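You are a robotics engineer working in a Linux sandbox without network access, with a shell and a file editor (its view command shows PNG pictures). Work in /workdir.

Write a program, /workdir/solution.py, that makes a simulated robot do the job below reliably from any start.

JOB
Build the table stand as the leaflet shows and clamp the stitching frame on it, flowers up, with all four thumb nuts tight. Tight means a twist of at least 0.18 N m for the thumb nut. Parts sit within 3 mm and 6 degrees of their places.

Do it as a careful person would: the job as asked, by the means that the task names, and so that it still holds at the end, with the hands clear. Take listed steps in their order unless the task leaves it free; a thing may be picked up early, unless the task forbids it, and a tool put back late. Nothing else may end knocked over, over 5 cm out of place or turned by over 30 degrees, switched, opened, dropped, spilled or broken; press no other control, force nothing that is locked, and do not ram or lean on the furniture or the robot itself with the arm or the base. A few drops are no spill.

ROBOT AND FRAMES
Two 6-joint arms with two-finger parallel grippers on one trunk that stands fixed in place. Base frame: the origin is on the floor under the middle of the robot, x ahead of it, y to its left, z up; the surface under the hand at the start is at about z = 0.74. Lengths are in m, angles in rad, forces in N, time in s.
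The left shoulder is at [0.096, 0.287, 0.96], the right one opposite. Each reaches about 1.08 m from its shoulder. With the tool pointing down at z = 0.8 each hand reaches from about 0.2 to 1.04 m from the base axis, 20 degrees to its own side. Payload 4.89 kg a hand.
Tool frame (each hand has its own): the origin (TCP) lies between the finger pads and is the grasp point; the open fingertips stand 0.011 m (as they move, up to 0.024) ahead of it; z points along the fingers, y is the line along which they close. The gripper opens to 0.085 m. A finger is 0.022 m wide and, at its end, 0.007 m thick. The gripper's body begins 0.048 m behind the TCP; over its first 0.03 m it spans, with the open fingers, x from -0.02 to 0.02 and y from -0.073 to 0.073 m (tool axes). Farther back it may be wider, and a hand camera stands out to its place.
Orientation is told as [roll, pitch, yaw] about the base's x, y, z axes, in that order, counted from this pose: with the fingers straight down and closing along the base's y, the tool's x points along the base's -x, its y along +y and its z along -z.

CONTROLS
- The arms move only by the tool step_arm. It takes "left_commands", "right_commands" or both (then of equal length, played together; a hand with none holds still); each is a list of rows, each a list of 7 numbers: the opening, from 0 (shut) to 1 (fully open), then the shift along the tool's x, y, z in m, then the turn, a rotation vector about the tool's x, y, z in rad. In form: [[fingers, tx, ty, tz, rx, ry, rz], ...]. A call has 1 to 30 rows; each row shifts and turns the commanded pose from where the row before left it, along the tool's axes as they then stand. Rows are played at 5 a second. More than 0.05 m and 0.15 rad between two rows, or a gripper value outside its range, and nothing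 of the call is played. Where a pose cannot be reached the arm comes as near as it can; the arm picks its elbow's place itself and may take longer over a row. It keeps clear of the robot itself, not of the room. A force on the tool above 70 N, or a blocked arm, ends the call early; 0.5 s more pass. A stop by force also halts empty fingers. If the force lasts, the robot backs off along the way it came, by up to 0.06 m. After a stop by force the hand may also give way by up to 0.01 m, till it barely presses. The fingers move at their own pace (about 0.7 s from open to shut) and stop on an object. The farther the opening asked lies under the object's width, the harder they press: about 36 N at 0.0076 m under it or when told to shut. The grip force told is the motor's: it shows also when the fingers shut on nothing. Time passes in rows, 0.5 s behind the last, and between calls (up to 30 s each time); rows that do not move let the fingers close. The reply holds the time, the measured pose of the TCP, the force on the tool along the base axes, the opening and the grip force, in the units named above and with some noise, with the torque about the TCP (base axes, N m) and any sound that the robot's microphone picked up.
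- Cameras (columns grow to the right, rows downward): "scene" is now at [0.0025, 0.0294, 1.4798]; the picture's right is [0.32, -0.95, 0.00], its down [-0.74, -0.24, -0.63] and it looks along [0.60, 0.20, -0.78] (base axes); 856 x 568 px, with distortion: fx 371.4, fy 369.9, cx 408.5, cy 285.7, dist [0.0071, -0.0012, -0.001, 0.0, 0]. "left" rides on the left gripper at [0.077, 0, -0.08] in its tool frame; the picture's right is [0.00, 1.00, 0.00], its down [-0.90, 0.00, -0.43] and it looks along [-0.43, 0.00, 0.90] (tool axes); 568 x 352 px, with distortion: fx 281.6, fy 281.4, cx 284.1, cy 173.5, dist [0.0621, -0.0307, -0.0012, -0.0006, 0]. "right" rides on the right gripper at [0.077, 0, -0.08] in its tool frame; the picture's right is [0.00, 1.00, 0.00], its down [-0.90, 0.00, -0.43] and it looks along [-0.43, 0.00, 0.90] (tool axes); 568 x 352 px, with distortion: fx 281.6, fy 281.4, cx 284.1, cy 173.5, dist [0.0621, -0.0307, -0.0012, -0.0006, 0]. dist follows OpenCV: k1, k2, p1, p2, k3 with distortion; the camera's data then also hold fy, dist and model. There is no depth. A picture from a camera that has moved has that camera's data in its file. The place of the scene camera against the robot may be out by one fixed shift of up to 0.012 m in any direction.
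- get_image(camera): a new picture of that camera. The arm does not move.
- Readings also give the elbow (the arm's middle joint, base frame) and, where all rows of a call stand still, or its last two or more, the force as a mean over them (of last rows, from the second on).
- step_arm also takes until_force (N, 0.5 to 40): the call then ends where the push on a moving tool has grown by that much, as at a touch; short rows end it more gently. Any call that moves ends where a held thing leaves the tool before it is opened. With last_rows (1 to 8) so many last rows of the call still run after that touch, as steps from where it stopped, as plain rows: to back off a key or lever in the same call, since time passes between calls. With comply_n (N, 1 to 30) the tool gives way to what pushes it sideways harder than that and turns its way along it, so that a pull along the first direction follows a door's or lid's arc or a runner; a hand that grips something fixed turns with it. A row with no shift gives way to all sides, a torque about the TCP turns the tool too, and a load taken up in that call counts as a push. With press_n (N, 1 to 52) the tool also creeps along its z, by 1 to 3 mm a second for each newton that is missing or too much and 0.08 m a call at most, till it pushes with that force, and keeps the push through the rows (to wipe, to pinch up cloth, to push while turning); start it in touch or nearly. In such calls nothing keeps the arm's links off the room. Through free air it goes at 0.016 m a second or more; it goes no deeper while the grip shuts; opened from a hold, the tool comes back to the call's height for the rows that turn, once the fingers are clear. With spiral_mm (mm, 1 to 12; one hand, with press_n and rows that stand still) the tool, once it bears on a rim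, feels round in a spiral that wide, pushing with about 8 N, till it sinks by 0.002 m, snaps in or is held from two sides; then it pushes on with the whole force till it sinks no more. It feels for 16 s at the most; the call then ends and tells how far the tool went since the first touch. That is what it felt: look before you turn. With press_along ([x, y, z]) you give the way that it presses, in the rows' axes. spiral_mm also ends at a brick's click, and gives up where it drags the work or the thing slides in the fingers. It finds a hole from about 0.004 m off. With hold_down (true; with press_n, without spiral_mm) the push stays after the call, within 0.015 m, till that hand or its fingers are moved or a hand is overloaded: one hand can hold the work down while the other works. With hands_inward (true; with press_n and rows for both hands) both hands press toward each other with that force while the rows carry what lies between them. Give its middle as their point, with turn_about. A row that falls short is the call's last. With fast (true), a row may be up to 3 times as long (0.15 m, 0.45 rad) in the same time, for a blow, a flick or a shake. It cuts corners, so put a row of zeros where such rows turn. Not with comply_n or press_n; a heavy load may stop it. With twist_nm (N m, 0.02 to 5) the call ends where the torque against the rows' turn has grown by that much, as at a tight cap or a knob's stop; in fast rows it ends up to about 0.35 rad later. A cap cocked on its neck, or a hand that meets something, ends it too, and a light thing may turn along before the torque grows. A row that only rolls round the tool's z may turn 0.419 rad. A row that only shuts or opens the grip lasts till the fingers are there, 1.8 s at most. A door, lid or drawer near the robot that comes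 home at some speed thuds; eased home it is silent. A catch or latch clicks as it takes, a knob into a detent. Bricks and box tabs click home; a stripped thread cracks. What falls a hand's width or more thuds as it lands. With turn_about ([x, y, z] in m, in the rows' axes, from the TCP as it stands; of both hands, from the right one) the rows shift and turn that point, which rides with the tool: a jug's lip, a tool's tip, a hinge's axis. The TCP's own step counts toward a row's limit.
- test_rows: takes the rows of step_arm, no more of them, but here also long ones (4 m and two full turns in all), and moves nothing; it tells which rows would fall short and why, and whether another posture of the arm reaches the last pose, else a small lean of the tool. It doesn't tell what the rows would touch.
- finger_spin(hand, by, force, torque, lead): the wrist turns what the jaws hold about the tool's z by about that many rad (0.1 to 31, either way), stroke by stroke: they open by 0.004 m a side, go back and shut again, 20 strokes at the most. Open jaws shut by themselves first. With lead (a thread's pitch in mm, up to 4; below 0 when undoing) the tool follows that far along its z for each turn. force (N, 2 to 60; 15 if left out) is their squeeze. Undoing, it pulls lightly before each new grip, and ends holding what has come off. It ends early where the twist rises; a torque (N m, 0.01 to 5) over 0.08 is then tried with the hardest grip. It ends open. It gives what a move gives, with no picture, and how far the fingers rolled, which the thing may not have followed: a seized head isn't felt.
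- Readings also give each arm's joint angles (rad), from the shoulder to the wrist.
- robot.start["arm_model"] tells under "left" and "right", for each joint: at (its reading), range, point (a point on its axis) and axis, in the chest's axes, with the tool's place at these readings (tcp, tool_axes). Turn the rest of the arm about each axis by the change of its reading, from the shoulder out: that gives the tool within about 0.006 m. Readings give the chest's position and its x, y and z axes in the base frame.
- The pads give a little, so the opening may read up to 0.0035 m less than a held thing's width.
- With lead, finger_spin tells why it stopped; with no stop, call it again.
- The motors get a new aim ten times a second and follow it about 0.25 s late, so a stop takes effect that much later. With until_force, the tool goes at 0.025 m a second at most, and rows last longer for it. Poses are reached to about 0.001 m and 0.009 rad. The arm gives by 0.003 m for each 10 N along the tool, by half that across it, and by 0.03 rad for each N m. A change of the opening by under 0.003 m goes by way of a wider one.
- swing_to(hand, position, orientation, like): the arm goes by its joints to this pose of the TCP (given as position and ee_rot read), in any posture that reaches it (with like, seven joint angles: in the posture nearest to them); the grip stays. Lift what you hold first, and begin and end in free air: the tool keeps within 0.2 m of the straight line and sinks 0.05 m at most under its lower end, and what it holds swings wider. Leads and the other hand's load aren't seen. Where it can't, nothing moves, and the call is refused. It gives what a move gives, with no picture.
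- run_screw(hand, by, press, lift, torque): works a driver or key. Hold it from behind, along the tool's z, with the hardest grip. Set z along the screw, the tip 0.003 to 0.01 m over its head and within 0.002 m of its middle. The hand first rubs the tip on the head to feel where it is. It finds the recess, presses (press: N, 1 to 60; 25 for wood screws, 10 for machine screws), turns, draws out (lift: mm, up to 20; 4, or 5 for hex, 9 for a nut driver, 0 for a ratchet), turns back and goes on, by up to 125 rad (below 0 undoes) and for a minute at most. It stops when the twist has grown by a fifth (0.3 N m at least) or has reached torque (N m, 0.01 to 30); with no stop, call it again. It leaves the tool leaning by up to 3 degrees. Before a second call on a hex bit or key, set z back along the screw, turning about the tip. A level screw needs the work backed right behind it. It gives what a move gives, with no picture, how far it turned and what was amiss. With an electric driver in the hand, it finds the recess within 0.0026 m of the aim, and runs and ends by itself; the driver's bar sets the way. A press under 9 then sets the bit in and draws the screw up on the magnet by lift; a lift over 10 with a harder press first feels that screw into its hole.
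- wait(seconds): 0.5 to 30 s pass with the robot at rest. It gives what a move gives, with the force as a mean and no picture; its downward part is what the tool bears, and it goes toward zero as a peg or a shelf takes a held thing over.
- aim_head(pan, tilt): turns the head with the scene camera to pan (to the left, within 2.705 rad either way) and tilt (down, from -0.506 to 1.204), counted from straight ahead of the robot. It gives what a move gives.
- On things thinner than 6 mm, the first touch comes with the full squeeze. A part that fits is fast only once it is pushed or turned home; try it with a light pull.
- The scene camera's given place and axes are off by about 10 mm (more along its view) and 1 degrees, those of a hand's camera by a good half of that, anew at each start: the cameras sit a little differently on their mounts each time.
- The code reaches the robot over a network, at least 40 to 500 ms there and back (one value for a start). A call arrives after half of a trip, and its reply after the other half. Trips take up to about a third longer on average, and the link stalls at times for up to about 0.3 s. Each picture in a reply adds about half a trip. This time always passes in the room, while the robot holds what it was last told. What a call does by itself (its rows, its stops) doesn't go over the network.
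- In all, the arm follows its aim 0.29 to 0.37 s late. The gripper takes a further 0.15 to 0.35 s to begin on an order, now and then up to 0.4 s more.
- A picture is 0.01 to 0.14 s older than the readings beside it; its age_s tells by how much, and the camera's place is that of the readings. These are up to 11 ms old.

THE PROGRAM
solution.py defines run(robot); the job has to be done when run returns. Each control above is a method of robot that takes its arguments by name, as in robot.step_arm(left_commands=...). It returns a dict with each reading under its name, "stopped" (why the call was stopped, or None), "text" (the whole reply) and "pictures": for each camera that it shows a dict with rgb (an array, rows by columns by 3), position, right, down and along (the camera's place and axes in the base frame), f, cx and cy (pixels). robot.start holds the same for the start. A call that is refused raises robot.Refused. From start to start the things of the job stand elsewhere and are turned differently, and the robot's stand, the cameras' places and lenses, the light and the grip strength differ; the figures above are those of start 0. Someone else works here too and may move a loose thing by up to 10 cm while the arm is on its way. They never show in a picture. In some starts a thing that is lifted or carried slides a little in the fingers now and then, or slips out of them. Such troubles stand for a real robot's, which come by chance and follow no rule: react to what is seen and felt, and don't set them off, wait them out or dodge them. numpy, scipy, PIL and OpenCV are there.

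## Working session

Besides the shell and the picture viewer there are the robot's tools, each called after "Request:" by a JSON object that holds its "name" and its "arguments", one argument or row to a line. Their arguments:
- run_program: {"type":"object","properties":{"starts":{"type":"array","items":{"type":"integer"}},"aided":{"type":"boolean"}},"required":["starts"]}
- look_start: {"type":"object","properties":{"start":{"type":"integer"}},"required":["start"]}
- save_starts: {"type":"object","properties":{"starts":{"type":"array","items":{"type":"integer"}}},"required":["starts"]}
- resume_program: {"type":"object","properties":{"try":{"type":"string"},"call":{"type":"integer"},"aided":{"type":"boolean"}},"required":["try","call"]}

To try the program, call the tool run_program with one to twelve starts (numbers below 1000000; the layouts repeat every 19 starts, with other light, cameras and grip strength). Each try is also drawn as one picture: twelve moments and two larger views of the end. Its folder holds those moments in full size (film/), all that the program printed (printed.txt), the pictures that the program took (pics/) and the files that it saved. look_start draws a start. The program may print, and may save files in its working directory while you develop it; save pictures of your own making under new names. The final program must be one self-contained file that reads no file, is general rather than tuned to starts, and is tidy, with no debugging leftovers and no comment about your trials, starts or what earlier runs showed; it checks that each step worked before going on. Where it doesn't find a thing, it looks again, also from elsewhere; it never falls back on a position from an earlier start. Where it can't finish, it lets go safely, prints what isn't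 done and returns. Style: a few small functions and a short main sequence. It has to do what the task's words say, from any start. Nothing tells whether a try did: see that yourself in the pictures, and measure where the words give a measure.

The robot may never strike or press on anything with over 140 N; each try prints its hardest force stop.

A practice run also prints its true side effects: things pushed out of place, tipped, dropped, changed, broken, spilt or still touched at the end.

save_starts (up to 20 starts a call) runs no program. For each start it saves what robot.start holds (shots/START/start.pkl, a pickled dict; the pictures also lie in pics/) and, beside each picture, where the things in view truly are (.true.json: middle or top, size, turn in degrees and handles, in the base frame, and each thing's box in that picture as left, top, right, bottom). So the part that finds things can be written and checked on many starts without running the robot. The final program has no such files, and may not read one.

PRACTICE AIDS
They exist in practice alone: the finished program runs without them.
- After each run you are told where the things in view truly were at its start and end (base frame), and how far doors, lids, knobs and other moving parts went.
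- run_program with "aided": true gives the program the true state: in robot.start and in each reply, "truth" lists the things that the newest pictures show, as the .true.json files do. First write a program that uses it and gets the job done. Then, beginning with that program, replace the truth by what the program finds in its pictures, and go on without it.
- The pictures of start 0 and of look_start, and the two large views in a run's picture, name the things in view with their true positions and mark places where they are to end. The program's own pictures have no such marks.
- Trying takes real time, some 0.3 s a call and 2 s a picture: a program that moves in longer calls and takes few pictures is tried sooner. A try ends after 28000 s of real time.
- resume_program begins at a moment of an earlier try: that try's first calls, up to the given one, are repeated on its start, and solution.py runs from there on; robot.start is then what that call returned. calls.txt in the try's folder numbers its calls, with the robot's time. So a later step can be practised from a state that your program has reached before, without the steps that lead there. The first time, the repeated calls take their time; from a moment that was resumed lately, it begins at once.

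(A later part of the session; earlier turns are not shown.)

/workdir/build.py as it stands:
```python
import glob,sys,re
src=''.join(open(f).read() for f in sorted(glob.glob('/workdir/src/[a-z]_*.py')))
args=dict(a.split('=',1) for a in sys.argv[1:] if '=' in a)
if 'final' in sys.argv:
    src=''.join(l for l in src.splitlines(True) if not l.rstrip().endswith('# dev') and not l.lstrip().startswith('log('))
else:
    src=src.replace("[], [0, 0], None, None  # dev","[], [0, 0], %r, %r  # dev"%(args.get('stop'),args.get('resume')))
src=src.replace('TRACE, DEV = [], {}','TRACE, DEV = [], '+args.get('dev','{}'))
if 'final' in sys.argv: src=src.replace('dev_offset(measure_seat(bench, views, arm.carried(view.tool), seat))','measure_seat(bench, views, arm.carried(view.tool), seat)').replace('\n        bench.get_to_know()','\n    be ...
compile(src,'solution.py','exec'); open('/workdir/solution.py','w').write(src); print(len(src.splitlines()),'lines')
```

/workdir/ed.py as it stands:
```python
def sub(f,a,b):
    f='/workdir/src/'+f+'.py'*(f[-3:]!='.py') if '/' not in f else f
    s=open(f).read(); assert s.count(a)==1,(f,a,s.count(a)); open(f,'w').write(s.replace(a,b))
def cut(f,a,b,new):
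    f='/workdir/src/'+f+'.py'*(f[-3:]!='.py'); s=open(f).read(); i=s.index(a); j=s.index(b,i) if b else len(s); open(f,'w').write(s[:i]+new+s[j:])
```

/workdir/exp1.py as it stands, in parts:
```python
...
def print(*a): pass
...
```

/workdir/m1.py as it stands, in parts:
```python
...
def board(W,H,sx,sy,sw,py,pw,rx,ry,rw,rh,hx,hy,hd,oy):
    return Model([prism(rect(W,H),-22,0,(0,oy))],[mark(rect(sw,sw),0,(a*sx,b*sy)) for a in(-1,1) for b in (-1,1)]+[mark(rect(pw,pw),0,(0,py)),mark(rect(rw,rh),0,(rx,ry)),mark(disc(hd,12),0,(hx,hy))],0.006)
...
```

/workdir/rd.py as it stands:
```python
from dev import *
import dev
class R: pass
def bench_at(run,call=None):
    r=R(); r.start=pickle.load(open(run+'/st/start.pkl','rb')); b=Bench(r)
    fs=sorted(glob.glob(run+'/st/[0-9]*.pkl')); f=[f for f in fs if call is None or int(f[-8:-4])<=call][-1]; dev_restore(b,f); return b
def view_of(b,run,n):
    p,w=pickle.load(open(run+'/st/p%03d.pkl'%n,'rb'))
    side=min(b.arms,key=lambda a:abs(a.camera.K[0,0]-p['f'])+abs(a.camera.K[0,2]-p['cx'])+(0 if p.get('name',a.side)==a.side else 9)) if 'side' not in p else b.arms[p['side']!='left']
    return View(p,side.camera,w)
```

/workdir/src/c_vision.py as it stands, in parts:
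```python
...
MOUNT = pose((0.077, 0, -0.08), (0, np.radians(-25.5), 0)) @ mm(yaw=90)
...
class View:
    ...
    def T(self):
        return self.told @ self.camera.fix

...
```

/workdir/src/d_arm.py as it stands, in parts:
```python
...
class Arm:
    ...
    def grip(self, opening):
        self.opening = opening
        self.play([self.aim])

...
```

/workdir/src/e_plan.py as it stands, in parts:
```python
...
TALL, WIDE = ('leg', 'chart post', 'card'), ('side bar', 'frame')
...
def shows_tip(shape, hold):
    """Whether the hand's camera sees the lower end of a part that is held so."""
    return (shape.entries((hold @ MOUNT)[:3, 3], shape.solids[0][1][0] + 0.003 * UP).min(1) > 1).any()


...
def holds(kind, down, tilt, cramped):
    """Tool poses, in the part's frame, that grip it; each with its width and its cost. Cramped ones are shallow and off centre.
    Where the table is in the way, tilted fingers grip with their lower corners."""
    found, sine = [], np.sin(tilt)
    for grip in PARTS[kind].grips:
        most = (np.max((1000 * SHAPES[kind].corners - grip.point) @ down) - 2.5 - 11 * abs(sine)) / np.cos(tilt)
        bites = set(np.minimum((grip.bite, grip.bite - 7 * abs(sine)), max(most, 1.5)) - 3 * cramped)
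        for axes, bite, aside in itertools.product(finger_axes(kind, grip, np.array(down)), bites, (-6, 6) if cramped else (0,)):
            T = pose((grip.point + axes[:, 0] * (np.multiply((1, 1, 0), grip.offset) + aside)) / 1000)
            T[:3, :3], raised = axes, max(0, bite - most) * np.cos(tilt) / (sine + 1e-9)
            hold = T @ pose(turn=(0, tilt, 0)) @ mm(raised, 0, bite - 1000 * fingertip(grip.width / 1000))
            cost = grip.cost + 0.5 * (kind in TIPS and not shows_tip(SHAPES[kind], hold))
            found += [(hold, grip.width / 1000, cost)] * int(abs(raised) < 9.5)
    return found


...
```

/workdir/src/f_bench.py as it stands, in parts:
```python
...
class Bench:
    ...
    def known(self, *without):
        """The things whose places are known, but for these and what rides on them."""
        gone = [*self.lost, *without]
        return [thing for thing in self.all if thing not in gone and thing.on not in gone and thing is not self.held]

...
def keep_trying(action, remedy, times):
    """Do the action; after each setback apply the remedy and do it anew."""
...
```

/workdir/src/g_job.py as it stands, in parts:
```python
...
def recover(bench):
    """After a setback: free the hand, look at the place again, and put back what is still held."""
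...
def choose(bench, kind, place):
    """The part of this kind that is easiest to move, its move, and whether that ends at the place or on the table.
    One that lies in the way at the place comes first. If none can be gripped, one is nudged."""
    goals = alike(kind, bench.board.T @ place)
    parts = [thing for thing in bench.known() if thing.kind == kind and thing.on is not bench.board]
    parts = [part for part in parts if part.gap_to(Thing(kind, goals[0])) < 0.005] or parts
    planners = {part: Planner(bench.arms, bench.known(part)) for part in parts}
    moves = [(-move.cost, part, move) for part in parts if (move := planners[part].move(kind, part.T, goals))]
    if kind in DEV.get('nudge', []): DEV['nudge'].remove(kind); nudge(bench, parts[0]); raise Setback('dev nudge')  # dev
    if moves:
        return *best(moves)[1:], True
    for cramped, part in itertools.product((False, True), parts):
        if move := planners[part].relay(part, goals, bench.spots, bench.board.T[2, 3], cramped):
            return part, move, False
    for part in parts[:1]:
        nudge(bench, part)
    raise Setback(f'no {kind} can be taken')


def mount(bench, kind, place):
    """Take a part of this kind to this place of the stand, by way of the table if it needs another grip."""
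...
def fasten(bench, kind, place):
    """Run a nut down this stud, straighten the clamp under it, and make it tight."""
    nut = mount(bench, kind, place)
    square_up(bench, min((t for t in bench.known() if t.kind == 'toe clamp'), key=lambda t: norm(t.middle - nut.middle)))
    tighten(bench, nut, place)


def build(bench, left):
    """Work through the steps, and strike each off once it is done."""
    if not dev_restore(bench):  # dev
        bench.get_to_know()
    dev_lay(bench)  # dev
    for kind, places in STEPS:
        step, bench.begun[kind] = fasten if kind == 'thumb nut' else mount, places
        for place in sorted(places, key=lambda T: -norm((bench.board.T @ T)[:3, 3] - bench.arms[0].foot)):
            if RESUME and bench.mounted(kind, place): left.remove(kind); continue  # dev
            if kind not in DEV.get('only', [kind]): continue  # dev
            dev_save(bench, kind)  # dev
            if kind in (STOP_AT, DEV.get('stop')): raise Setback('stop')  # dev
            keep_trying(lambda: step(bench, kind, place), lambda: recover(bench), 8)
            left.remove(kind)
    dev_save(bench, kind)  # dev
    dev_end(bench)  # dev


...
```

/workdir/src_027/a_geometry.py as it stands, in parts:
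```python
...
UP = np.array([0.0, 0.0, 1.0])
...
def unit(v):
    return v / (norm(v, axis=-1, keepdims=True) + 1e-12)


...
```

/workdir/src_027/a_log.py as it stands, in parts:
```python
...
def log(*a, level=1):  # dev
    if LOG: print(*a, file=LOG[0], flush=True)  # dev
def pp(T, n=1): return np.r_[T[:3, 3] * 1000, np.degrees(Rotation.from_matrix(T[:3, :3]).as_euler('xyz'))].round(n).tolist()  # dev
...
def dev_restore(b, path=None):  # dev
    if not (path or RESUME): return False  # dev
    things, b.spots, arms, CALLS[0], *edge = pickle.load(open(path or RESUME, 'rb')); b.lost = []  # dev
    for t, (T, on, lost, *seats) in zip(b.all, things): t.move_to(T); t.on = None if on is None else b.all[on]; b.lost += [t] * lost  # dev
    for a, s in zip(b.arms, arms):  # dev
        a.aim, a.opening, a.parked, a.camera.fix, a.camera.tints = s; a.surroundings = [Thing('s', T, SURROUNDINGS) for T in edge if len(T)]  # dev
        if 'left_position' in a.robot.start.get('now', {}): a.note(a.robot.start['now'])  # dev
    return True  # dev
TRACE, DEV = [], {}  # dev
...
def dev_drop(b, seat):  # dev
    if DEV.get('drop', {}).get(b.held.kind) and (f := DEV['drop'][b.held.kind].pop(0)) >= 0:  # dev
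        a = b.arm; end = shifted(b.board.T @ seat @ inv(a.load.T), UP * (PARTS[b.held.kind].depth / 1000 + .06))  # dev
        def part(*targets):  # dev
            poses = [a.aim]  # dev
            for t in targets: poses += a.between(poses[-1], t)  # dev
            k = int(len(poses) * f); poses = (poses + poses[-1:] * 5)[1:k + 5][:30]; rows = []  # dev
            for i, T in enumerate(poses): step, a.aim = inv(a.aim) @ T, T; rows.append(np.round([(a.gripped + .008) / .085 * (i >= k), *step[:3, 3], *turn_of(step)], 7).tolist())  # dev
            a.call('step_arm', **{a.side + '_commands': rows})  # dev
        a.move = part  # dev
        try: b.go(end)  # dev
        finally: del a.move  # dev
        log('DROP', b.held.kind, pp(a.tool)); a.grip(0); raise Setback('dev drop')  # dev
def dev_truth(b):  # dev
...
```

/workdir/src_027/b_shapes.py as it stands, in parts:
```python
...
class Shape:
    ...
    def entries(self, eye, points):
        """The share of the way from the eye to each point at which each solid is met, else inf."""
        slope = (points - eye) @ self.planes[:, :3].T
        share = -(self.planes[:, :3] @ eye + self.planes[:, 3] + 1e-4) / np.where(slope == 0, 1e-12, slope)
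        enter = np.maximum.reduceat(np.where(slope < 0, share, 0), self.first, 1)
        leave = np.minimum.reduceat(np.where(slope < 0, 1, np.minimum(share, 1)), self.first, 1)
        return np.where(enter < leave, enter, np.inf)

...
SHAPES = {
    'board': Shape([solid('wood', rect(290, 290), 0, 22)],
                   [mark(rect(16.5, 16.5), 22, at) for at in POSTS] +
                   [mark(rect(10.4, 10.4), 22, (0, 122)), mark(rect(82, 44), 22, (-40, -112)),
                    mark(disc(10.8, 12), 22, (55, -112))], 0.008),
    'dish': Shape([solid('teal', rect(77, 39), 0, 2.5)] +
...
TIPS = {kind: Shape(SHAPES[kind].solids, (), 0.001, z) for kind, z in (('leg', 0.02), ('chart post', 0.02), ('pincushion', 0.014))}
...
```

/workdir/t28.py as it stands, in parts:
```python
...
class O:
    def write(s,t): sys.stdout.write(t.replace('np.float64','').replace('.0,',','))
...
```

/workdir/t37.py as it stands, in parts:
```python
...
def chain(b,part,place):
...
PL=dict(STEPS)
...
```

```bash
cd /workdir; f(){ grep -v 'mount \[\|miss\|review\|travel\| pic \|====\|recall' runs/028_start$1/log.txt | awk '/DROP/{f=1} f' ; }; echo "## 505"; f 505 | grep 'DROP\|^leg\|SETBACK\|search\|TRUTH\|nudge\|seen' | cut -c1-200 | head -36; echo "## 507"; f 507 | grep -v 'stopped\|search' | cut -c1-170 | head -75
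```

```text
## 505
DROP leg [608.6, -201.3, 1032.5, -179.7, 0.3, -82.2]
SETBACK dev drop
  search leg 4 5 [(0.4, [715.0, 50.0, 773.0, 90.0, 0.0, -91.0])]
  search leg 4 5 [(0.4, [377.0, 475.0, 773.0, 90.0, 0.0, -174.0]), (0.39, [1024.0, -458.0, 751.0, 90.0, 0.0, 179.0]), (0.37, [557.0, 440.0, 773.0, 90.0, 0.0, 173.0])]
leg [115.0, -97.0, 7.0, 0.0, 0.0, 0.0] True 0.0 left [584.5, -2.2, 744.2, 0.0, 0.0, 101.4] [-0.0, 0.0, 103.1, 180.0, 0.0, 180.0] 0.042 
  seen 0.71 [-0.6, 0.3, 0.0, 0.0, 0.0, -1.9]
leg [115.0, 97.0, 7.0, 0.0, 0.0, 0.0] True 0.0 left [592.3, -69.0, 744.2, 0.0, 0.0, 97.6] [-0.0, 0.0, 103.1, 180.0, 0.0, 180.0] 0.042 
  seen 0.74 [0.0, 0.4, 0.0, 0.0, 0.0, -0.2]
DROP leg [646.6, 116.6, 921.0, -179.6, -0.1, -132.0]
SETBACK dev drop
  search leg 4 2 [(0.76, [622.0, 12.0, 751.0, 90.0, 0.0, 10.0]), (0.44, [622.0, 11.0, 773.0, 90.0, 0.0, 10.0])]
leg [115.0, 97.0, 7.0, 0.0, 0.0, 0.0] True 0.5 left [599.8, -136.7, 747.1, 0.1, 10.6, 96.0] [-9.7, -0.0, 103.4, 180.0, -6.0, 0.0] 0.042 
  seen 0.65 [-0.3, 0.2, -0.1, -0.5, 0.0, 2.6]
leg [-115.0, -97.0, 7.0, 0.0, 0.0, 0.0] True 0.52 left [609.3, -204.7, 755.2, 0.6, 36.7, 95.8] [55.6, 0.0, 84.7, 180.0, -36.7, 180.0] 0.042 
  seen 0.35 [1.2, -1.0, 0.9, -0.5, 0.0, 0.7]
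SETBACK the leg is not where it was
  search leg 4 4 []
  search leg 4 4 [(0.52, [1024.0, -468.0, 751.0, 90.0, 0.0, 179.0]), (0.39, [376.0, 476.0, 773.0, 90.0, 0.0, -174.0])]
leg [-115.0, -97.0, 7.0, 0.0, 0.0, 0.0] True 0.31 left [610.4, -201.9, 753.1, -0.6, 22.0, 97.5] [-0.0, -0.0, 103.1, 180.0, 0.0, -90.0] 0.042 
  seen 0.68 [0.0, -0.7, 0.0, -0.7, -0.0, 1.7]
SETBACK no leg can be taken
  search leg 4 4 [(0.42, [624.0, 13.0, 751.0, 90.0, 0.0, 5.0])]
  search leg 4 2 [(0.77, [623.0, 12.0, 751.0, 90.0, 0.0, 10.0]), (0.38, [376.0, 477.0, 773.0, 90.0, 0.0, -174.0])]
SETBACK no leg can be taken
  search leg 4 4 [(0.32, [488.0, 70.0, 773.0, 90.0, 0.0, 93.0])]
  search leg 4 2 [(0.76, [623.0, 12.0, 751.0, 90.0, -0.0, 10.0]), (0.31, [378.0, 467.0, 773.0, 90.0, 0.0, -174.0])]
SETBACK no leg can be taken
  search leg 4 4 []
  search leg 4 2 [(0.76, [623.0, 12.0, 751.0, 90.0, 0.0, 10.0]), (0.33, [356.0, 629.0, 773.0, 90.0, 0.0, 9.0])]
SETBACK no leg can be taken
  search leg 4 4 []
  search leg 4 2 [(0.74, [623.0, 13.0, 751.0, 90.0, 0.0, 10.0]), (0.37, [377.0, 477.0, 773.0, 90.0, 0.0, -173.0])]
SETBACK no leg can be taken
  search leg 4 4 []
  search leg 4 2 [(0.76, [623.0, 13.0, 751.0, 90.0, 0.0, 10.0]), (0.36, [377.0, 477.0, 773.0, 90.0, 0.0, -174.0])]
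SETBACK no leg can be taken
## 507
DROP chart post [810.7, 174.7, 984.3, 179.7, 18.1, 89.0]
SETBACK dev drop
chart post [0.0, 122.0, 7.0, 0.0, 0.0, 0.0] True 1.01 left [827.7, -2.1, 766.7, -0.0, 72.0, 90.5] [120.5, 0.0, 107.2, 180.0, -54.0, 180.0] 0.032 
  seen 0.86 [-0.1, -0.6, -0.2, -0.1, 0.0, 0.0]
  gripped 15.8 of 14.0 [-0.2 -0.7  0.4] 141.6 38.4
  stand 0.92 [185, 219, 165, 241, 57] [-0.18, 0.03, 0.0, 0.0, 0.0, 0.01]
  in hand 0.71 [0.4, -0.0, -0.0, -0.0, 0.0, 0.1] of 0.71
  tip 0.0 0 [-3.42 -0.    3.65]
  seat 0.92 [313, 392, 290, 368, 121] [0.0, -0.0, 0.0, 0.0, 0.0, 0.0]
    slide -1.0 [-1.6 -0.6  1. ] True 182.9
    peck 0 [0.09, 0.34, 14.69, -0.43, -0.38, 0.21] F [-0.4  0.9 12.5] M [-0.22  0.1  -0.03] 187.5
    peck 1 [0.39, 0.94, 14.79, -0.31, -0.25, 0.14] F [-0.6  0.9 10.5] M [-0.18  0.14 -0.03] 190.9
    peck 2 [-0.81, -0.16, 14.89, -0.31, -0.25, 0.14] F [-1.4  0.3 11.4] M [-0.17  0.15 -0.01] 194.5
    peck 3 [1.29, -0.86, 14.69, -0.31, -0.31, 0.23] F [ 0.2  2.  13.5] M [-0.12  0.13 -0.05] 198.0
    peck 4 [-0.11, 2.24, 14.39, -0.26, -0.31, 0.12] F [-1.6  2.2 12.6] M [-0.12  0.16 -0.01] 201.5
    peck 5 [-0.71, -1.76, 14.69, -0.31, -0.21, 0.21] F [-1.1 -0.4 11.4] M [-0.12  0.15  0.01] 205.0
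    peck 6 [1.49, 0.44, 14.49, -0.09, -0.38, 0.21] F [-0.4  2.1 11.8] M [-0.03  0.13 -0.03] 208.4
    peck 7 [-1.51, 1.84, 14.49, -0.43, -0.38, 0.21] F [-0.4 -0.4 12.1] M [-0.16  0.09  0.02] 212.0
    peck 8 [-0.01, -2.96, 14.59, -0.31, -0.31, 0.23] F [-1.   1.1 12.5] M [-0.17  0.18  0.  ] 215.5
  stand 0.93 [187, 218, 162, 245, 60] [-0.03, -0.04, 0.0, 0.0, 0.0, 0.0]
  in hand 0.57 [0.2, -0.4, -0.0, 0.1, 0.0, -0.4] of 0.57 0.5
  tip 0.0 0 [-3.42  0.    3.65]
  seat 0.93 [323, 388, 289, 376, 125] [0.0, 0.0, 0.0, 0.0, 0.0, 0.0]
    slide -1.4 [ 0.6 -1.7  0. ] True 250.8
    peck 0 [0.04, 1.33, 14.62, -0.66, -0.27, -0.02] F [ 0.2  0.7 12.5] M [-0.18  0.09 -0.01] 255.5
    peck 1 [2.24, 2.43, 14.52, -0.48, -0.11, -0.08] F [-1.9  1.4 12.8] M [-0.17  0.14  0.  ] 259.0
    peck 2 [0.04, 0.83, 14.32, -0.54, -0.04, -0.06] F [-1.2  1.2 13.2] M [-0.14  0.23  0.  ] 262.6
    peck 3 [1.74, -0.07, 14.32, -0.6, -0.04, -0.06] F [-0.6  0.2 13.3] M [-0.19  0.23 -0.02] 266.1
    peck 4 [0.54, 3.93, 14.42, -0.6, -0.04, -0.06] F [-0.1  0.3 11.7] M [-0.18  0.22 -0.06] 269.6
    peck 5 [-0.86, -0.37, 14.42, -0.6, -0.04, -0.06] F [-1.4  0.5 10.7] M [-0.16  0.19 -0.03] 273.0
    peck 6 [2.04, 2.73, 14.52, -0.42, -0.01, 0.01] F [-1.5  1.5 10.8] M [-0.07  0.21 -0.06] 276.5
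    peck 7 [-1.36, 2.73, 14.52, -0.54, -0.01, -0.1] F [-1.   0.9 11.5] M [-0.06  0.15 -0.02] 280.0
    peck 8 [0.84, -2.07, 14.52, -0.6, -0.07, -0.01] F [-1.1  1.1 11. ] M [-0.15  0.22 -0.03] 283.5
  stand 0.93 [186, 218, 160, 242, 61] [-0.04, 0.04, 0.0, 0.0, 0.0, 0.01]
  in hand 0.39 [-0.3, 0.0, 0.0, 0.0, 8.0, -0.0] of 0.34 0.39
  tip 0.0 0 [-2.88  0.    4.08]
  seat 0.93 [316, 393, 286, 371, 121] [0.0, -0.0, 0.0, 0.0, 0.0, 0.0]
    slide -5.6 [ 1.3 -0.7  0.8] True 319.4
  stand 0.93 [189, 220, 163, 236, 77] [0.09, 0.06, 0.0, 0.0, 0.0, -0.02]
  in hand 0.45 [-0.0, -0.2, 0.0, 0.1, 3.1, -0.2] of 0.38 0.45
  tip 0.0 0 [-3.25  0.    3.8 ]
  seat 0.93 [330, 391, 291, 357, 140] [0.01, 0.0, 0.0, 0.0, 0.0, 0.0]
    slide 2.7 [1.3 0.4 0.6] True 354.1
    peck 0 [0.37, 1.34, 14.51, -0.57, -0.15, 0.15] F [-0.1  0.3 12.8] M [-0.15  0.13  0.06] 358.7
    peck 1 [0.77, 1.34, 14.51, -0.63, -0.09, 0.23] F [-0.3  0.8 11. ] M [-0.21  0.11 -0.04] 362.2
    peck 2 [-0.23, 0.44, 14.41, -0.63, -0.09, 0.23] F [-1.6  1.9 11.5] M [-0.14  0.18 -0.03] 365.7
    peck 3 [1.87, -0.06, 14.51, -0.68, 0.01, 0.14] F [ 0.7  1.  10. ] M [-0.21  0.15 -0.02] 369.2
    peck 4 [1.07, 2.74, 14.31, -0.68, 0.22, 0.15] F [-0.4  0.7 11.2] M [-0.21  0.16 -0.04] 372.6
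    peck 5 [0.17, -1.96, 14.41, -0.39, 0.15, 0.19] F [-1.8  2.1 11.3] M [-0.07  0.17 -0.02] 376.2
    peck 6 [1.97, 1.84, 14.41, -0.51, 0.16, 0.19] F [-1.3  0.6  9.9] M [-0.16  0.14  0.02] 379.6
    peck 7 [-1.23, 2.24, 14.41, -0.51, 0.13, 0.23] F [-0.8  1.6  8.5] M [-0.14  0.08  0.01] 383.1
    peck 8 [1.07, -2.56, 14.31, -0.56, 0.16, 0.19] F [-1.   0.3  9.8] M [-0.21  0.17 -0.04] 386.6
  stand 0.94 [188, 220, 162, 235, 42] [-0.06, -0.03, 0.0, 0.0, 0.0, 0.01]
  in hand 0.44 [-0.8, 0.1, -0.0, -0.0, 4.3, 0.1] of 0.39 0.44
  tip 0.0 0 [-2.97  0.    4.03]
  seat 0.93 [324, 392, 289, 354, 100] [-0.01, 0.0, 0.0, 0.0, 0.0, 0.0]
    slide 0.5 [0.3 0.4 0.3] True 421.8
    peck 0 [0.09, 1.64, 14.72, -0.53, -0.38, -0.05] F [-0.8  2.  13.1] M [-0.13  0.13 -0.02] 426.4
    peck 1 [0.89, 1.24, 14.62, -0.23, -0.09, -0.15] F [-1.3  0.6 10.6] M [-0.2   0.21 -0.1 ] 429.9
    peck 2 [-0.81, 0.24, 14.62, -0.35, -0.09, -0.09] F [-1.   1.6 12.9] M [-0.23  0.21 -0.05] 433.4
    peck 3 [1.19, -1.36, 14.82, -0.23, -0.01, -0.19] F [-1.2  2.  10.8] M [-0.19  0.18 -0.02] 436.9
    peck 4 [0.59, 2.54, 14.32, -0.3, -0.2, -0.01] F [-1.3  0.7 10.7] M [-0.19  0.11  0.  ] 440.4
    peck 5 [-0.51, -1.76, 14.32, -0.29, -0.14, -0.11] F [-0.8  1.9 10.4] M [-0.16  0.1  -0.06] 443.9
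    peck 6 [2.09, 1.44, 14.22, -0.24, -0.2, -0.01] F [-0.3  0.9 10.7] M [-0.2   0.1  -0.03] 447.4
    peck 7 [-0.31, 1.44, 13.92, -0.29, -0.09, -0.09] F [-0.9  1.  10.7] M [-0.19  0.07 -0.02] 450.8
    peck 8 [0.89, -2.76, 13.92, -0.3, -0.28, -0.08] F [-0.6  1.6 10.9] M [-0.18  0.05 -0.03] 454.3
SETBACK the chart post does not go in
TRUTH 1000 {'name': 'chart post', 'centre': [0.822, 0.115, 0.915], 'size': [0.102, 0.016, 0.157], 'yaw': -86.0, 'tilt': 58, 'foot_top_z': [0.83, 1.0]}
  in hand 0.51 [-6.8, 0.1, -0.0, -0.0, 0.0, 0.0] of 0.51
  tip 0.0 0 [-3.07 -0.    3.94]
    peck 0 [0.84, 0.85, 6.45, -0.25, 0.27, -0.0] F [ 0.6 -0.1  0.7] M [-0.03 -0.01  0.05] 487.3
    lower [0.13, 0.6, 1.35, -0.14, 0.27, -0.0] [ 0.4 -0.5 -0.1] [-0.07 -0.02  0.02] 489.1 True
    borne True 1.346751101457988
chart post [0.0, 122.0, 7.0, 0.0, 0.0, 0.0] True 1.01 left [828.3, -2.3, 766.7, -0.0, 72.0, 90.7] [109.0, 0.0, 122.1, 180.0, -47.0, 180.0] 0.032 
  seen 0.86 [-2.7, -0.1, -8.2, -0.1, 0.0, 0.0]
```

```bash
cd /workdir && f(){ grep -v 'mount \[\|miss\|review\|travel\| pic \|====\|recall' runs/028_start$1/log.txt | awk '/DROP/{f=1} f' ; }; grep -h '^chart post' runs/028_start5{07,08,09,10,11,12}/log.txt | cut -c40-200; for n in 510 509 508; do echo "## $n"; f $n | grep -v 'stopped\|search\|seat\|stand\|borne' | awk '/peck/{p++; last=$0; next} {if(p) print "   pecks x" p, last; p=0; print}' | cut -c1-170 | head -42; done; echo; for n in 501 502 503 504 506; do echo "## $n"; f $n | grep 'DROP\|^leg\|SETBACK\|TRUTH\|nudge\|peck\| tip' | awk '/peck/{p++; next} {if(p) print "   pecks x" p; p=0; print} END{print "   pecks x" p}' | sed 's/^leg \[[^]]*\]/leg/' | cut -c1-150; done
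```

```text
0.0] True 0.86 left [832.4, -22.4, 744.5, 0.0, 0.0, -89.8] [46.0, 0.0, 161.4, 180.0, -18.0, 180.0] 0.032 
0.0] True 1.01 left [827.7, -2.1, 766.7, -0.0, 72.0, 90.5] [120.5, 0.0, 107.2, 180.0, -54.0, 180.0] 0.032 
0.0] True 1.01 left [828.3, -2.3, 766.7, -0.0, 72.0, 90.7] [109.0, 0.0, 122.1, 180.0, -47.0, 180.0] 0.032 
0.0] True 0.17 left [776.7, 30.9, 744.5, 0.0, 0.0, -89.9] [15.6, 0.0, 166.4, 180.0, -6.0, 180.0] 0.032 
0.0] True 0.97 left [776.1, 94.3, 759.4, 0.1, 69.3, 89.8] [125.4, 0.0, 99.4, 180.0, -57.3, 180.0] 0.032 
0.0] True 0.34 right [730.6, -130.0, 744.0, 0.0, 0.0, -87.5] [15.6, 0.0, 166.4, 180.0, -6.0, 180.0] 0.032 
0.0] False 0.48 right [690.2, -6.2, 767.2, 0.1, 80.9, 11.5] [149.0, 0.0, 17.5, 0.0, -90.0, 0.0] 0.032 [812.0, -278.7, 744.1, 0.0, 72.0, 90.0]
0.0] True 1.01 left [812.0, -278.7, 744.1, 0.0, 72.0, 90.0] [89.7, 0.0, 140.5, 180.0, -37.0, 180.0] 0.032 
0.0] True 0.33 right [790.8, -34.6, 744.0, 0.0, 0.0, -90.7] [15.6, -0.0, 166.4, 180.0, 6.0, 0.0] 0.032 
0.0] True 2.19 left [761.6, 5.7, 768.8, 90.0, 0.0, -133.2] [82.1, 0.0, 83.2, -125.0, 0.0, 90.0] 0.034 
0.0] True 2.19 left [761.8, 4.9, 768.8, 90.0, 0.0, -133.4] [69.2, 0.0, 97.2, -135.0, 0.0, 90.0] 0.034 
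0.0] True 0.23 left [744.2, -45.7, 744.3, 0.0, 0.0, -91.7] [15.6, 0.0, 166.4, 180.0, -6.0, 180.0] 0.032 
0.0] True 0.3 left [709.1, -104.2, 744.4, 0.0, 0.0, -98.3] [15.6, 0.0, 166.4, 180.0, -6.0, 180.0] 0.032 
## 510
DROP chart post [735.5, 10.9, 1060.2, -179.9, 4.6, -122.9]
SETBACK dev drop
chart post [0.0, 122.0, 7.0, 0.0, 0.0, 0.0] True 2.19 left [761.6, 5.7, 768.8, 90.0, 0.0, -133.2] [82.1, 0.0, 83.2, -125.0, 0.0, 90.0] 0.034 
  seen 0.75 [0.4, 0.0, -0.7, -0.0, -0.2, -0.0]
  gripped 16.1 of 16.0 [-0.8 -0.3  1. ] 140.4 19.8
  in hand 0.5 [-2.1, 0.1, 0.0, -0.0, 0.0, 0.1] of 0.5
  tip 0.6 62 [-0.82 -0.08  0.77]
    slide 4.4 [-0.1  0.   0. ] True 181.3
  in hand 0.49 [1.2, 0.1, -0.0, -0.0, 0.0, 0.1] of 0.49
  tip 0.3 62 [-4.08 -0.13  3.93]
    slide -2.7 [-0.5 -0.3  0.7] True 215.2
   pecks x9     peck 8 [0.98, -2.14, 14.2, -0.63, -0.18, 0.12] F [-0.3  1.1  9.3] M [-0.16  0.06  0.  ] 246.9
  in hand 0.58 [-0.2, -0.2, -0.0, 0.1, -4.3, -0.2] of 0.42 0.58
  tip 0.64 62 [-0.13 -0.34  0.11]
    slide -1.4 [-0.1 -0.7  0.1] True 281.1
   pecks x9     peck 8 [1.89, -3.56, 13.65, -0.26, 0.15, 0.05] F [-0.9 -1.1  9. ] M [-0.12  0.07 -0.02] 313.0
  in hand 0.57 [-1.8, -0.1, -0.0, 0.1, 3.0, -0.2] of 0.55 0.57
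  tip 0.65 62 [-0.2  -0.19  0.18]
    slide -2.2 [ 0.7 -0.5  1.6] True 345.9
   pecks x9     peck 8 [1.96, -2.78, 13.91, -0.54, -0.03, -0.0] F [-1.1 -0.4 11.5] M [-0.24  0.11 -0.03] 377.5
  in hand 0.57 [-2.9, 0.1, -0.0, -0.0, 3.8, -0.0] of 0.49 0.57
  tip 0.67 62 [-0.32 -0.    0.33]
    slide -1.6 [0.  0.6 0.1] True 411.6
   pecks x9     peck 8 [1.24, -3.41, 13.76, -0.28, -0.12, 0.22] F [-0.2  0.5 10. ] M [-0.17  0.05  0.04] 443.3
SETBACK the chart post does not go in
TRUTH 1000 {'name': 'chart post', 'centre': [0.638, 0.031, 0.936], 'size': [0.102, 0.016, 0.157], 'yaw': 171.0, 'tilt': 74, 'foot_top_z': [0.905, 0.966]}
  in hand 0.63 [1.3, 0.1, -0.0, -0.0, 0.0, 0.1] of 0.63
  tip 0.64 62 [ 0.06  0.1  -0.06]
   pecks x1     peck 0 [0.11, 0.03, 6.63, 0.11, 0.06, -0.14] F [ 0.  -1.1  2.4] M [0.04 0.07 0.  ] 478.4
    lower [-0.29, -0.38, 3.33, 0.02, -0.17, -0.08] [-0.3 -1.   2.2] [-0.04 -0.09  0.02] 480.0 True
    lower [-0.09, -0.28, 3.23, -0.21, -0.27, -0.14] [-3.3 -1.3 10.2] [-0.05  0.02  0.  ] 481.7 False
chart post [0.0, 122.0, 7.0, 0.0, 0.0, 0.0] True 2.19 left [761.8, 4.9, 768.8, 90.0, 0.0, -133.4] [69.2, 0.0, 97.2, -135.0, 0.0, 90.0] 0.034 
  seen 0.79 [1.4, 0.0, 2.7, 0.0, -0.7, -0.0]
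  gripped 16.0 of 16.0 [-0.2  0.2 -0.3] 493.8 20.0
  in hand 0.57 [-1.4, -0.1, 0.0, 0.1, 0.0, -0.1] of 0.57
  tip 0.65 62 [ 0.2  -0.01 -0.14]
    slide 0.1 [ 0.  -0.6  0.6] True 534.6
   pecks x1     peck 0 [-0.6, 1.03, 9.39, -0.46, -0.14, 0.01] F [ 0.8 -0.4 -0.2] M [-0.09 -0.01  0.05] 539.1
    lower [-0.04, -0.35, 0.09, -0.29, -0.04, 0.05] [ 0.3 -1.6  4.4] [-0.16  0.    0.01] 541.2 False
  placed chart post 0.69 [0.2, -0.8, 0.0, 0.0, 0.0, 0.6] of 0.69 0.75
card [0.0, 122.0, 152.0, 0.0, 0.0, 0.0] True 0.1 right [790.9, -169.2, 747.0, 0.0, 0.0, -87.2] [-0.0, 0.0, 68.3, 180.0, 0.0, 180.0] 0.019 
  seen 0.79 [-0.4, -1.1, 0.0, 0.0, 0.0, -3.4]
## 509
DROP chart post [714.2, 27.8, 987.0, 178.1, 1.3, -143.6]
SETBACK dev drop
chart post [0.0, 122.0, 7.0, 0.0, 0.0, 0.0] False 0.48 right [690.2, -6.2, 767.2, 0.1, 80.9, 11.5] [149.0, 0.0, 17.5, 0.0, -90.0, 0.0] 0.032 [812.0, -278.7, 744.1, 0.0, 7
  seen 0.77 [0.0, 1.1, 0.2, 0.3, 0.0, -0.1]
  gripped 16.0 of 14.0 [-0.4  0.7 -0.4] 227.4 20.6
  in hand 0.79 [-0.2, 0.4, -0.0, -0.0, 0.0, 0.4] of 0.79
  tip 0.0 0 [-0.71  0.    4.95]
   pecks x1     peck 0 [-0.37, -0.52, 6.61, -0.13, -0.05, 0.04] F [ 0.1 -0.4 -0.3] M [ 0.02 -0.01 -0.01] 242.4
    lower [0.89, 0.13, 0.11, -0.13, -0.05, 0.04] [-0.8 -0.2  4.6] [-0.03  0.12  0.  ] 244.5 False
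  placed chart post 0.85 [0.1, -0.3, 0.3, 0.5, 0.0, -0.1] of 0.85 0.85
chart post [0.0, 122.0, 7.0, 0.0, 0.0, 0.0] True 1.01 left [812.0, -278.7, 744.1, 0.0, 72.0, 90.0] [89.7, 0.0, 140.5, 180.0, -37.0, 180.0] 0.032 
  seen 0.81 [0.2, -0.7, 0.6, 0.4, 0.0, -0.1]
  gripped 14.0 of 14.0 [-0.6 -0.5  1. ] 265.4 20.8
  in hand 0.75 [-0.0, 0.2, 0.0, 0.3, 0.0, -0.3] of 0.75
  tip 0.59 30 [-1.85 -0.12  1.16]
    slide 0.6 [ 0.   0.6 -0.2] True 306.0
   pecks x1     peck 0 [-0.24, -1.07, 8.07, 0.38, 0.01, -0.01] F [ 0.7  0.3 -0.3] M [-0.05 -0.01  0.01] 311.0
    lower [-0.57, 0.43, 0.07, 0.38, 0.01, -0.01] [0.3 1.9 6. ] [-0.01  0.12 -0.04] 313.2 False
  placed chart post 0.89 [0.4, -0.1, 0.0, 0.0, 0.0, -0.2] of 0.89 0.9
  placed chart post 0.87 [0.3, 0.0, 0.0, 0.0, 0.0, -0.1] of 0.87 0.88
## 508
DROP chart post [766.7, 270.7, 989.0, 179.9, 5.9, 89.3]
SETBACK dev drop
chart post [0.0, 122.0, 7.0, 0.0, 0.0, 0.0] True 0.97 left [776.1, 94.3, 759.4, 0.1, 69.3, 89.8] [125.4, 0.0, 99.4, 180.0, -57.3, 180.0] 0.032 
  seen 0.71 [-0.0, -0.3, -0.1, 0.0, -0.0, -0.0]
  gripped 16.0 of 14.0 [-0.2 -0.6 -0.3] 195.1 21.5
  in hand 0.72 [-0.3, -0.1, -0.0, 0.0, 0.0, -0.0] of 0.72
  tip 0.0 0 [-3.19  0.    3.85]
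    slide -0.6 [-1.7  0.   1.8] True 232.1
   pecks x1     peck 0 [0.42, 0.03, 10.04, 0.24, 0.19, 0.15] F [0.4 0.  0.2] M [-0.03 -0.05  0.  ] 236.2
    lower [-0.64, 0.38, 0.64, 0.12, 0.09, 0.06] [0.5 0.7 4.9] [-0.06 -0.02  0.01] 238.2 False
  placed chart post 0.71 [-0.6, 0.4, 0.0, 0.0, 0.0, 0.1] of 0.71 0.73
  placed chart post 0.84 [-0.3, 0.2, 0.0, 0.0, 0.0, 0.1] of 0.84 0.86

## 501
DROP leg [699.8, 46.0, 1037.3, -179.9, -0.1, -131.1]
SETBACK dev drop
leg True 0.0 left [658.6, -146.8, 743.8, 0.0, 0.0, -89.0] [0.0, 0.0, 103.1, 180.0, 0.0, 90.0] 0.042 
  tip 0.63 62 [-0.06  0.23 -0.  ]
   pecks x1
leg True 0.25 left [656.9, 53.6, 743.8, 0.0, 0.0, -89.3] [0.0, 0.0, 103.1, 180.0, 0.0, 90.0] 0.042 
DROP leg [696.6, 232.4, 937.0, 179.8, 0.4, 106.6]
SETBACK dev drop
leg True 0.0 left [657.9, -17.4, 743.8, 0.0, 0.0, -89.8] [0.0, 0.0, 103.1, 180.0, 0.0, 90.0] 0.042 
SETBACK the leg is not where it was
leg True 0.0 left [657.1, -13.1, 743.8, 0.0, 0.0, -89.8] [0.0, 0.0, 103.1, 180.0, 0.0, 90.0] 0.042 
  tip 0.67 62 [ 0.05  0.07 -0.  ]
   pecks x1
leg True 1.39 left [717.8, 30.5, 770.7, 89.8, 0.7, -82.8] [76.2, 0.0, 73.4, -125.0, 0.0, 90.0] 0.042 
  tip 0.77 76 [-0.28  0.18  0.28]
   pecks x1
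leg False 0.69 left [692.9, 208.5, 772.6, 90.0, 0.0, 178.8] [93.0, 0.0, 14.9, -90.0, 0.0, 90.0] 0.042 [808.0, 580.5, 750.6, 90.0, 0.0, 180.0]
  tip 0.75 120 [ 0.02  0.   -0.13]
   pecks x1
leg True 1.61 left [808.0, 580.5, 750.6, 90.0, 0.0, 180.0] [84.3, 0.0, 58.4, -115.0, 0.0, 90.0] 0.042 
  tip 0.75 76 [-0.32  0.03  0.47]
   pecks x1
## 502
DROP leg [646.9, 136.9, 1034.0, -179.6, -0.3, -160.6]
SETBACK dev drop
leg True 0.39 left [645.9, -243.9, 744.0, 0.0, 0.0, 89.6] [19.3, -0.0, 101.1, 180.0, 12.0, 0.0] 0.042 
  tip 0.66 68 [-0.12 -0.07  0.02]
   pecks x1
leg True 0.1 right [645.4, -310.4, 744.0, 0.0, 0.0, 89.6] [0.0, -0.0, 103.1, 180.0, 0.0, 0.0] 0.042 
DROP leg [544.0, -151.7, 919.0, 180.0, 0.4, 133.3]
SETBACK dev drop
leg True 1.59 left [660.8, 49.7, 772.7, 90.0, 0.0, 155.2] [39.3, 0.0, 106.2, -154.0, 0.0, 90.0] 0.042 
  tip 0.73 72 [-0.5   0.3   0.18]
   pecks x1
leg False 1.83 left [576.7, -210.8, 750.7, 90.0, 0.0, -138.5] [-125.0, -0.0, 17.4, -90.0, 0.0, -90.0] 0.024 [354.3, -278.8, 750.7, 90.0, 0.0, 120.0]
   pecks x1
leg True 1.59 left [354.3, -278.8, 750.7, 90.0, 0.0, 120.0] [84.3, 0.0, 58.4, -115.0, 0.0, 90.0] 0.042 
  tip 0.69 78 [-0.07 -0.05  0.1 ]
   pecks x1
## 503
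DROP leg [662.4, -115.4, 1037.1, -180.0, -0.1, -95.6]
SETBACK dev drop
leg True 0.1 right [660.3, -195.3, 743.8, 0.0, 0.0, -89.3] [-0.0, 0.0, 103.1, 180.0, 0.0, 180.0] 0.042 
  tip 0.5 62 [-0.34  0.15  0.  ]
   pecks x1
leg True 0.28 left [660.4, 4.7, 743.8, 0.0, 0.0, -90.3] [0.0, 0.0, 103.1, 180.0, 0.0, 90.0] 0.042 
  tip 0.2 62 [ 6.85 -0.08 -0.31]
  tip 0.55 60 [ 0.54  0.26 -0.01]
   pecks x1
leg True 0.66 right [660.0, -129.9, 753.0, -7.8, -18.5, -89.8] [38.8, -0.0, 95.4, 180.0, 24.6, 0.0] 0.042 
DROP leg [636.0, -65.7, 980.7, 177.2, 4.7, -109.4]
SETBACK dev drop
leg True 0.0 left [660.5, -62.9, 743.8, 0.0, 0.0, -90.8] [0.0, 0.0, 103.1, 180.0, 0.0, 90.0] 0.042 
  tip 0.73 62 [ 0.01  0.23 -0.  ]
   pecks x1
leg False 2.21 left [708.4, -145.5, 772.5, 90.0, 0.0, 173.6] [-53.8, -0.0, 5.6, -78.0, 0.0, -90.0] 0.042 [410.0, 549.5, 750.5, 90.0, 0.0, 0.0]
  tip 0.0 0 [-0.23  0.   -4.99]
   pecks x1
leg True 1.68 left [410.0, 549.5, 750.5, 90.0, 0.0, 0.0] [76.2, 0.0, 73.9, -125.0, 0.0, 90.0] 0.042 
  tip 0.71 76 [-0.47 -0.03  0.5 ]
   pecks x1
## 504
DROP leg [618.8, 124.0, 920.1, -179.8, 11.5, -179.4]
SETBACK dev drop
leg True 3.09 left [614.7, 31.6, 772.6, 90.0, 0.0, 132.2] [-49.8, -0.0, 42.3, -115.0, 0.0, -90.0] 0.042 
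  tip 0.51 58 [0.22 0.01 0.25]
   pecks x1
## 506
DROP leg [692.0, -74.8, 996.0, 180.0, 0.4, 113.0]
SETBACK dev drop
leg True 0.1 right [744.9, -93.8, 744.0, 0.0, 0.0, 87.8] [-0.0, -0.0, 103.1, 180.0, 0.0, -90.0] 0.042 
  tip 0.43 60 [0.1  0.16 0.  ]
   pecks x1
leg False 2.83 right [729.8, -147.8, 782.9, 106.2, -0.5, -4.6] [110.1, 0.0, -38.9, -61.8, 0.0, 90.0] 0.024 [440.5, -72.0, 750.7, 90.0, 0.0, 90.0]
DROP leg [578.0, -94.5, 843.1, 176.6, 24.7, 168.0]
SETBACK dev drop
leg True 2.49 left [506.6, -117.7, 749.3, 84.2, 0.7, 134.3] [45.1, 0.0, 47.0, -125.0, 0.0, 90.0] 0.042 
  tip 0.74 103 [-0.04  0.05  0.04]
   pecks x1
```

```bash
cd /workdir && export OMP_NUM_THREADS=1 OPENBLAS_NUM_THREADS=1; python - <<'EOF'
from ed import *
sub('e_plan','''    return (shape.entries((hold @ MOUNT)[:3, 3], shape.solids[0][1][0] + 0.003 * UP).min(1) > 1).any()''',
'''    camera, tip = hold @ MOUNT, shape.solids[0][1][0] + 0.003 * UP
    return ((shape.entries(camera[:3, 3], tip).min(1) > 1) & (unit(tip - camera[:3, 3]) @ camera[:3, 2] > 0.86)).any()''')
sub('e_plan','''            cost = grip.cost + 0.5 * (kind in TIPS and not shows_tip(SHAPES[kind], hold))''',
'''            cost = grip.cost + (bite < -5) + (0.5 + 0.4 * (kind in TALL)) * (kind in TIPS and not shows_tip(SHAPES[kind], hold))''')
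sub('e_plan','''max(most, 1.5)) - 3 * cramped)
''','''max(most, 1.5)) - 3 * cramped)
        bites |= {1.9 - grip.width / 2} if cramped and kind == 'leg' and grip.width > 20 and not tilt else set()
''')
sub('e_plan','''    Where the table is in the way, tilted fingers grip with their lower corners."""''','''    Where the table is in the way, tilted fingers grip with their lower corners; a leg between racks is nipped by its top."""''')
EOF
python build.py; cat > t41.py <<'EOF'
from t37 import *
b=bench_at('runs/028_start505'); t=min((t for t in b.known() if t.kind=='leg'),key=lambda t:t.middle[2]); print(pp(t.T),[(r.kind,pp(r.T)) for r in b.all if 'rack' in r.kind],b.board.T[2,3]); chain(b,t,PL['leg'][2])
for n in ('408','409','410'):
    b=bench_at('runs/027_start'+n); dev_restore(b,'st/0%s.pkl'%n)
    t=next(t for t in b.known() if t.kind=='chart post'); print(n,pp(t.T,0)); chain(b,t,PL['chart post'][0])
for n in range(501,513):
    b=bench_at('runs/028_start%d'%n,60)
    for kind in ('pincushion','chart post'):
        t=next((t for t in b.known() if t.kind==kind and t.on is not b.board),None)
        if t: print(n,kind,end=''); chain(b,t,PL[kind][0])
EOF
python t41.py
```

```text
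1792 lines
[622.7, 12.5, 751.0, 90.0, 0.0, 9.6] [('leg rack', [595.6, -101.1, 739.2, 0.0, 0.0, 98.4]), ('post rack', [680.6, -99.6, 739.2, 0.0, 0.0, -90.0])] 0.7392225666416892
   none; push None 20
408 [728.0, -13.0, 766.0, 0.0, 72.0, 93.0]
   direct 1.01 left [90.0, 0.0, 140.0, 180.0, -37.0, 180.0] lean [35. 37.] 0
409 [790.0, 17.0, 754.0, -0.0, 67.0, 92.0]
   direct 0.94 left [79.0, 0.0, 148.0, 180.0, -32.0, 180.0] lean [35. 32.] 0
410 [661.0, 37.0, 762.0, 13.0, 70.0, 90.0]
   direct 0.98 left [86.0, 0.0, 144.0, 180.0, -35.0, 180.0] lean [35. 35.] 0
501 pincushion   direct 1.01 right [10.0, -0.0, 42.0, 155.0, 0.0, -90.0] lean [25. 25.] 2
501 chart post   direct 0.17 left [16.0, 0.0, 166.0, 180.0, -6.0, 180.0] lean [6. 6.] 0
502 pincushion   direct 0.72 right [0.0, -0.0, 41.0, 180.0, 0.0, -30.0] lean [0. 0.] 0
502 chart post   direct 0.27 right [16.0, 0.0, 166.0, 180.0, -6.0, 180.0] lean [6. 6.] 0
503 pincushion   direct 0.77 left [0.0, -0.0, 41.0, 180.0, 0.0, 0.0] lean [0. 0.] 0
503 chart post   direct 0.17 left [16.0, 0.0, 166.0, 180.0, -6.0, 180.0] lean [6. 6.] 0
504 pincushion   direct 0.93 right [0.0, -0.0, 41.0, 180.0, 0.0, -30.0] lean [0. 0.] 0
504 chart post   direct 0.56 left [16.0, 0.0, 166.0, 180.0, -6.0, 180.0] lean [6. 6.] 0
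505 pincushion   direct 0.72 right [0.0, 0.0, 41.0, 180.0, 0.0, 90.0] lean [0. 0.] 0
505 chart post   direct 0.17 left [16.0, -0.0, 166.0, 180.0, 6.0, 0.0] lean [6. 6.] 0
506 pincushion   direct 0.67 left [-0.0, -0.0, 41.0, 180.0, 0.0, -90.0] lean [0. 0.] 0
506 chart post   direct 0.72 left [31.0, 0.0, 165.0, 180.0, -12.0, 180.0] lean [12. 12.] 0
507 pincushion   direct 1.68 right [10.0, 0.0, 42.0, 158.0, -12.0, -118.0] lean [25. 25.] 1
507 chart post   direct 0.86 left [46.0, 0.0, 161.0, 180.0, -18.0, 180.0] lean [18. 18.] 0
508 pincushion   direct 1.01 right [-3.0, -0.0, 42.0, -178.0, -6.0, -15.0] lean [6. 6.] 1
508 chart post   direct 0.17 left [16.0, 0.0, 166.0, 180.0, -6.0, 180.0] lean [6. 6.] 0
509 pincushion   direct 0.99 left [10.0, 0.0, 42.0, -162.0, -17.0, 132.0] lean [25. 25.] 2
509 chart post   direct 0.34 right [16.0, 0.0, 166.0, 180.0, -6.0, 180.0] lean [6. 6.] 0
510 pincushion   direct 0.74 left [-0.0, -0.0, 41.0, 180.0, 0.0, -90.0] lean [0. 0.] 1
510 chart post   direct 0.33 right [16.0, -0.0, 166.0, 180.0, 6.0, 0.0] lean [6. 6.] 0
511 pincushion   direct 0.62 left [-0.0, -0.0, 41.0, 180.0, 0.0, -90.0] lean [0. 0.] 0
512 pincushion   direct 1.93 left [17.0, 0.0, 39.0, -135.0, 0.0, 90.0] lean [45. 45.] 1
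```

```bash
cd /workdir && export OMP_NUM_THREADS=1 OPENBLAS_NUM_THREADS=1; python - <<'EOF'
from ed import *
sub('g_job','''    planners = {part: Planner''','''    parts = [part for part in parts if part is DEV.get('last')] or parts  # dev
    planners = {part: Planner''')
sub('g_job','''    nut = mount(bench, kind, place)
''','''    nut = mount(bench, kind, place)
    if DEV.get('loose'): return  # dev
''')
sub('g_job','''            keep_trying(lambda: step(bench, kind, place), lambda: recover(bench), 8)
''','''            if DEV.get('go_on'): dev_go_on(bench, lambda: keep_trying(lambda: step(bench, kind, place), lambda: recover(bench), 4), kind); continue  # dev
            keep_trying(lambda: step(bench, kind, place), lambda: recover(bench), 8)
''')
sub('a_log',"""log('DROP', b.held.kind, pp(a.tool));""","""DEV['last'] = b.held; log('DROP', b.held.kind, pp(a.tool));""")
open('src/a_log.py','a').write('''def dev_go_on(b, act, kind):  # dev
    try: act()  # dev
    except Setback as e:  # dev
        log('FAILED', kind, e); print('FAILED', kind, e)  # dev
        if kind in ('leg', 'side bar', 'frame', 'toe clamp'): raise  # dev
        recover(b)  # dev
        for t in [t for t in b.all if t in b.lost and t.kind == kind]: b.all.remove(t); b.lost.remove(t)  # dev
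    DEV['last'] = None  # dev
''')
EOF
python - <<'EOF'
import random,subprocess
random.seed(5); F=lambda: random.choice([0,0,.08,.15,.22,.3,.45])
d={'cap':2700,'loose':1,'go_on':1,'stop':'chart post'}
for s in range(601,613):
    d[s]={'drop':{'dish':[F()],'pincushion':[F()],'side bar':[F(),-1,F()][:random.choice([1,3])],'frame':[F()],'toe clamp':[F(),-1,F(),-1,F()],'thumb nut':[F(),-1,F(),-1,F()]}}
print(d); open('dev029.txt','w').write(repr(d))
EOF
python build.py && (timeout 500 python t18.py 5 0.05 2>&1 | tail -2 | cut -c1-200); python build.py "dev=$(cat dev029.txt)"; cp -r src src_029
```

```text
{'cap': 2700, 'loose': 1, 'go_on': 1, 'stop': 'chart post', 601: {'drop': {'dish': [0.22], 'pincushion': [0.08], 'side bar': [0.3], 'frame': [0.45], 'toe clamp': [0.15, -1, 0.45, -1, 0], 'thumb nut': [0.3, -1, 0, -1, 0]}}, 602: {'drop': {'dish': [0], 'pincushion': [0.08], 'side bar': [0.15], 'frame': [0.15], 'toe clamp': [0.22, -1, 0, -1, 0.22], 'thumb nut': [0, -1, 0, -1, 0.3]}}, 603: {'drop': {'dish': [0], 'pincushion': [0.15], 'side bar': [0.08, -1, 0], 'frame': [0], 'toe clamp': [0.45, -1, 0.45, -1, 0], 'thumb nut': [0, -1, 0.22, -1, 0.22]}}, 604: {'drop': {'dish': [0.15], 'pincushion': [0], 'side bar': [0], 'frame': [0], 'toe clamp': [0.45, -1, 0, -1, 0], 'thumb nut': [0.45, -1, 0, -1, 0.08]}}, 605: {'drop': {'dish': [0.08], 'pincushion': [0], 'side bar': [0.22], 'frame': [0], 'toe clamp': [0.3, -1, 0, -1, 0.15], 'thumb nut': [0.08, -1, 0, -1, 0.08]}}, 606: {'drop': {'dish': [0.15], 'pincushion': [0], 'side bar': [0], 'frame': [0.08], 'toe clamp': [0.08, -1, 0.45, -1, 0.22], 'thumb nut': [0.22, -1, 0, -1, 0.22]}}, 607: {'drop': {'dish': [0.3], 'pincushion': [0.3], 'side bar': [0.08, -1, 0], 'frame': [0.08], 'toe clamp': [0.45, -1, 0.08, -1, 0.15], 'thumb nut': [0.3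, -1, 0.08, -1, 0]}}, 608: {'drop': {'dish': [0.15], 'pincushion': [0.15], 'side bar': [0.3], 'frame': [0.08], 'toe clamp': [0, -1, 0.3, -1, 0.08], 'thumb nut': [0.45, -1, 0.15, -1, 0]}}, 609: {'drop': {'dish': [0.22], 'pincushion': [0.45], 'side bar': [0.15, -1, 0.08], 'frame': [0.22], 'toe clamp': [0.45, -1, 0, -1, 0.15], 'thumb nut': [0, -1, 0.3, -1, 0]}}, 610: {'drop': {'dish': [0.22], 'pincushion': [0], 'side bar': [0], 'frame': [0.45], 'toe clamp': [0.15, -1, 0.08, -1, 0.22], 'thumb nut': [0.08, -1, 0.22, -1, 0.08]}}, 611: {'drop': {'dish': [0.45], 'pincushion': [0.15], 'side bar': [0, -1, 0.22], 'frame': [0.45], 'toe clamp': [0.08, -1, 0, -1, 0.15], 'thumb nut': [0, -1, 0, -1, 0.08]}}, 612: {'drop': {'dish': [0.22], 'pincushion': [0.22], 'side bar': [0.08, -1, 0], 'frame': [0.08], 'toe clamp': [0.3, -1, 0.22, -1, 0], 'thumb nut': [0.08, -1, 0.3, -1, 0.08]}}}
1803 lines
setback: the thumb nut does not go in
[] 23.388627529144287
1803 lines
```

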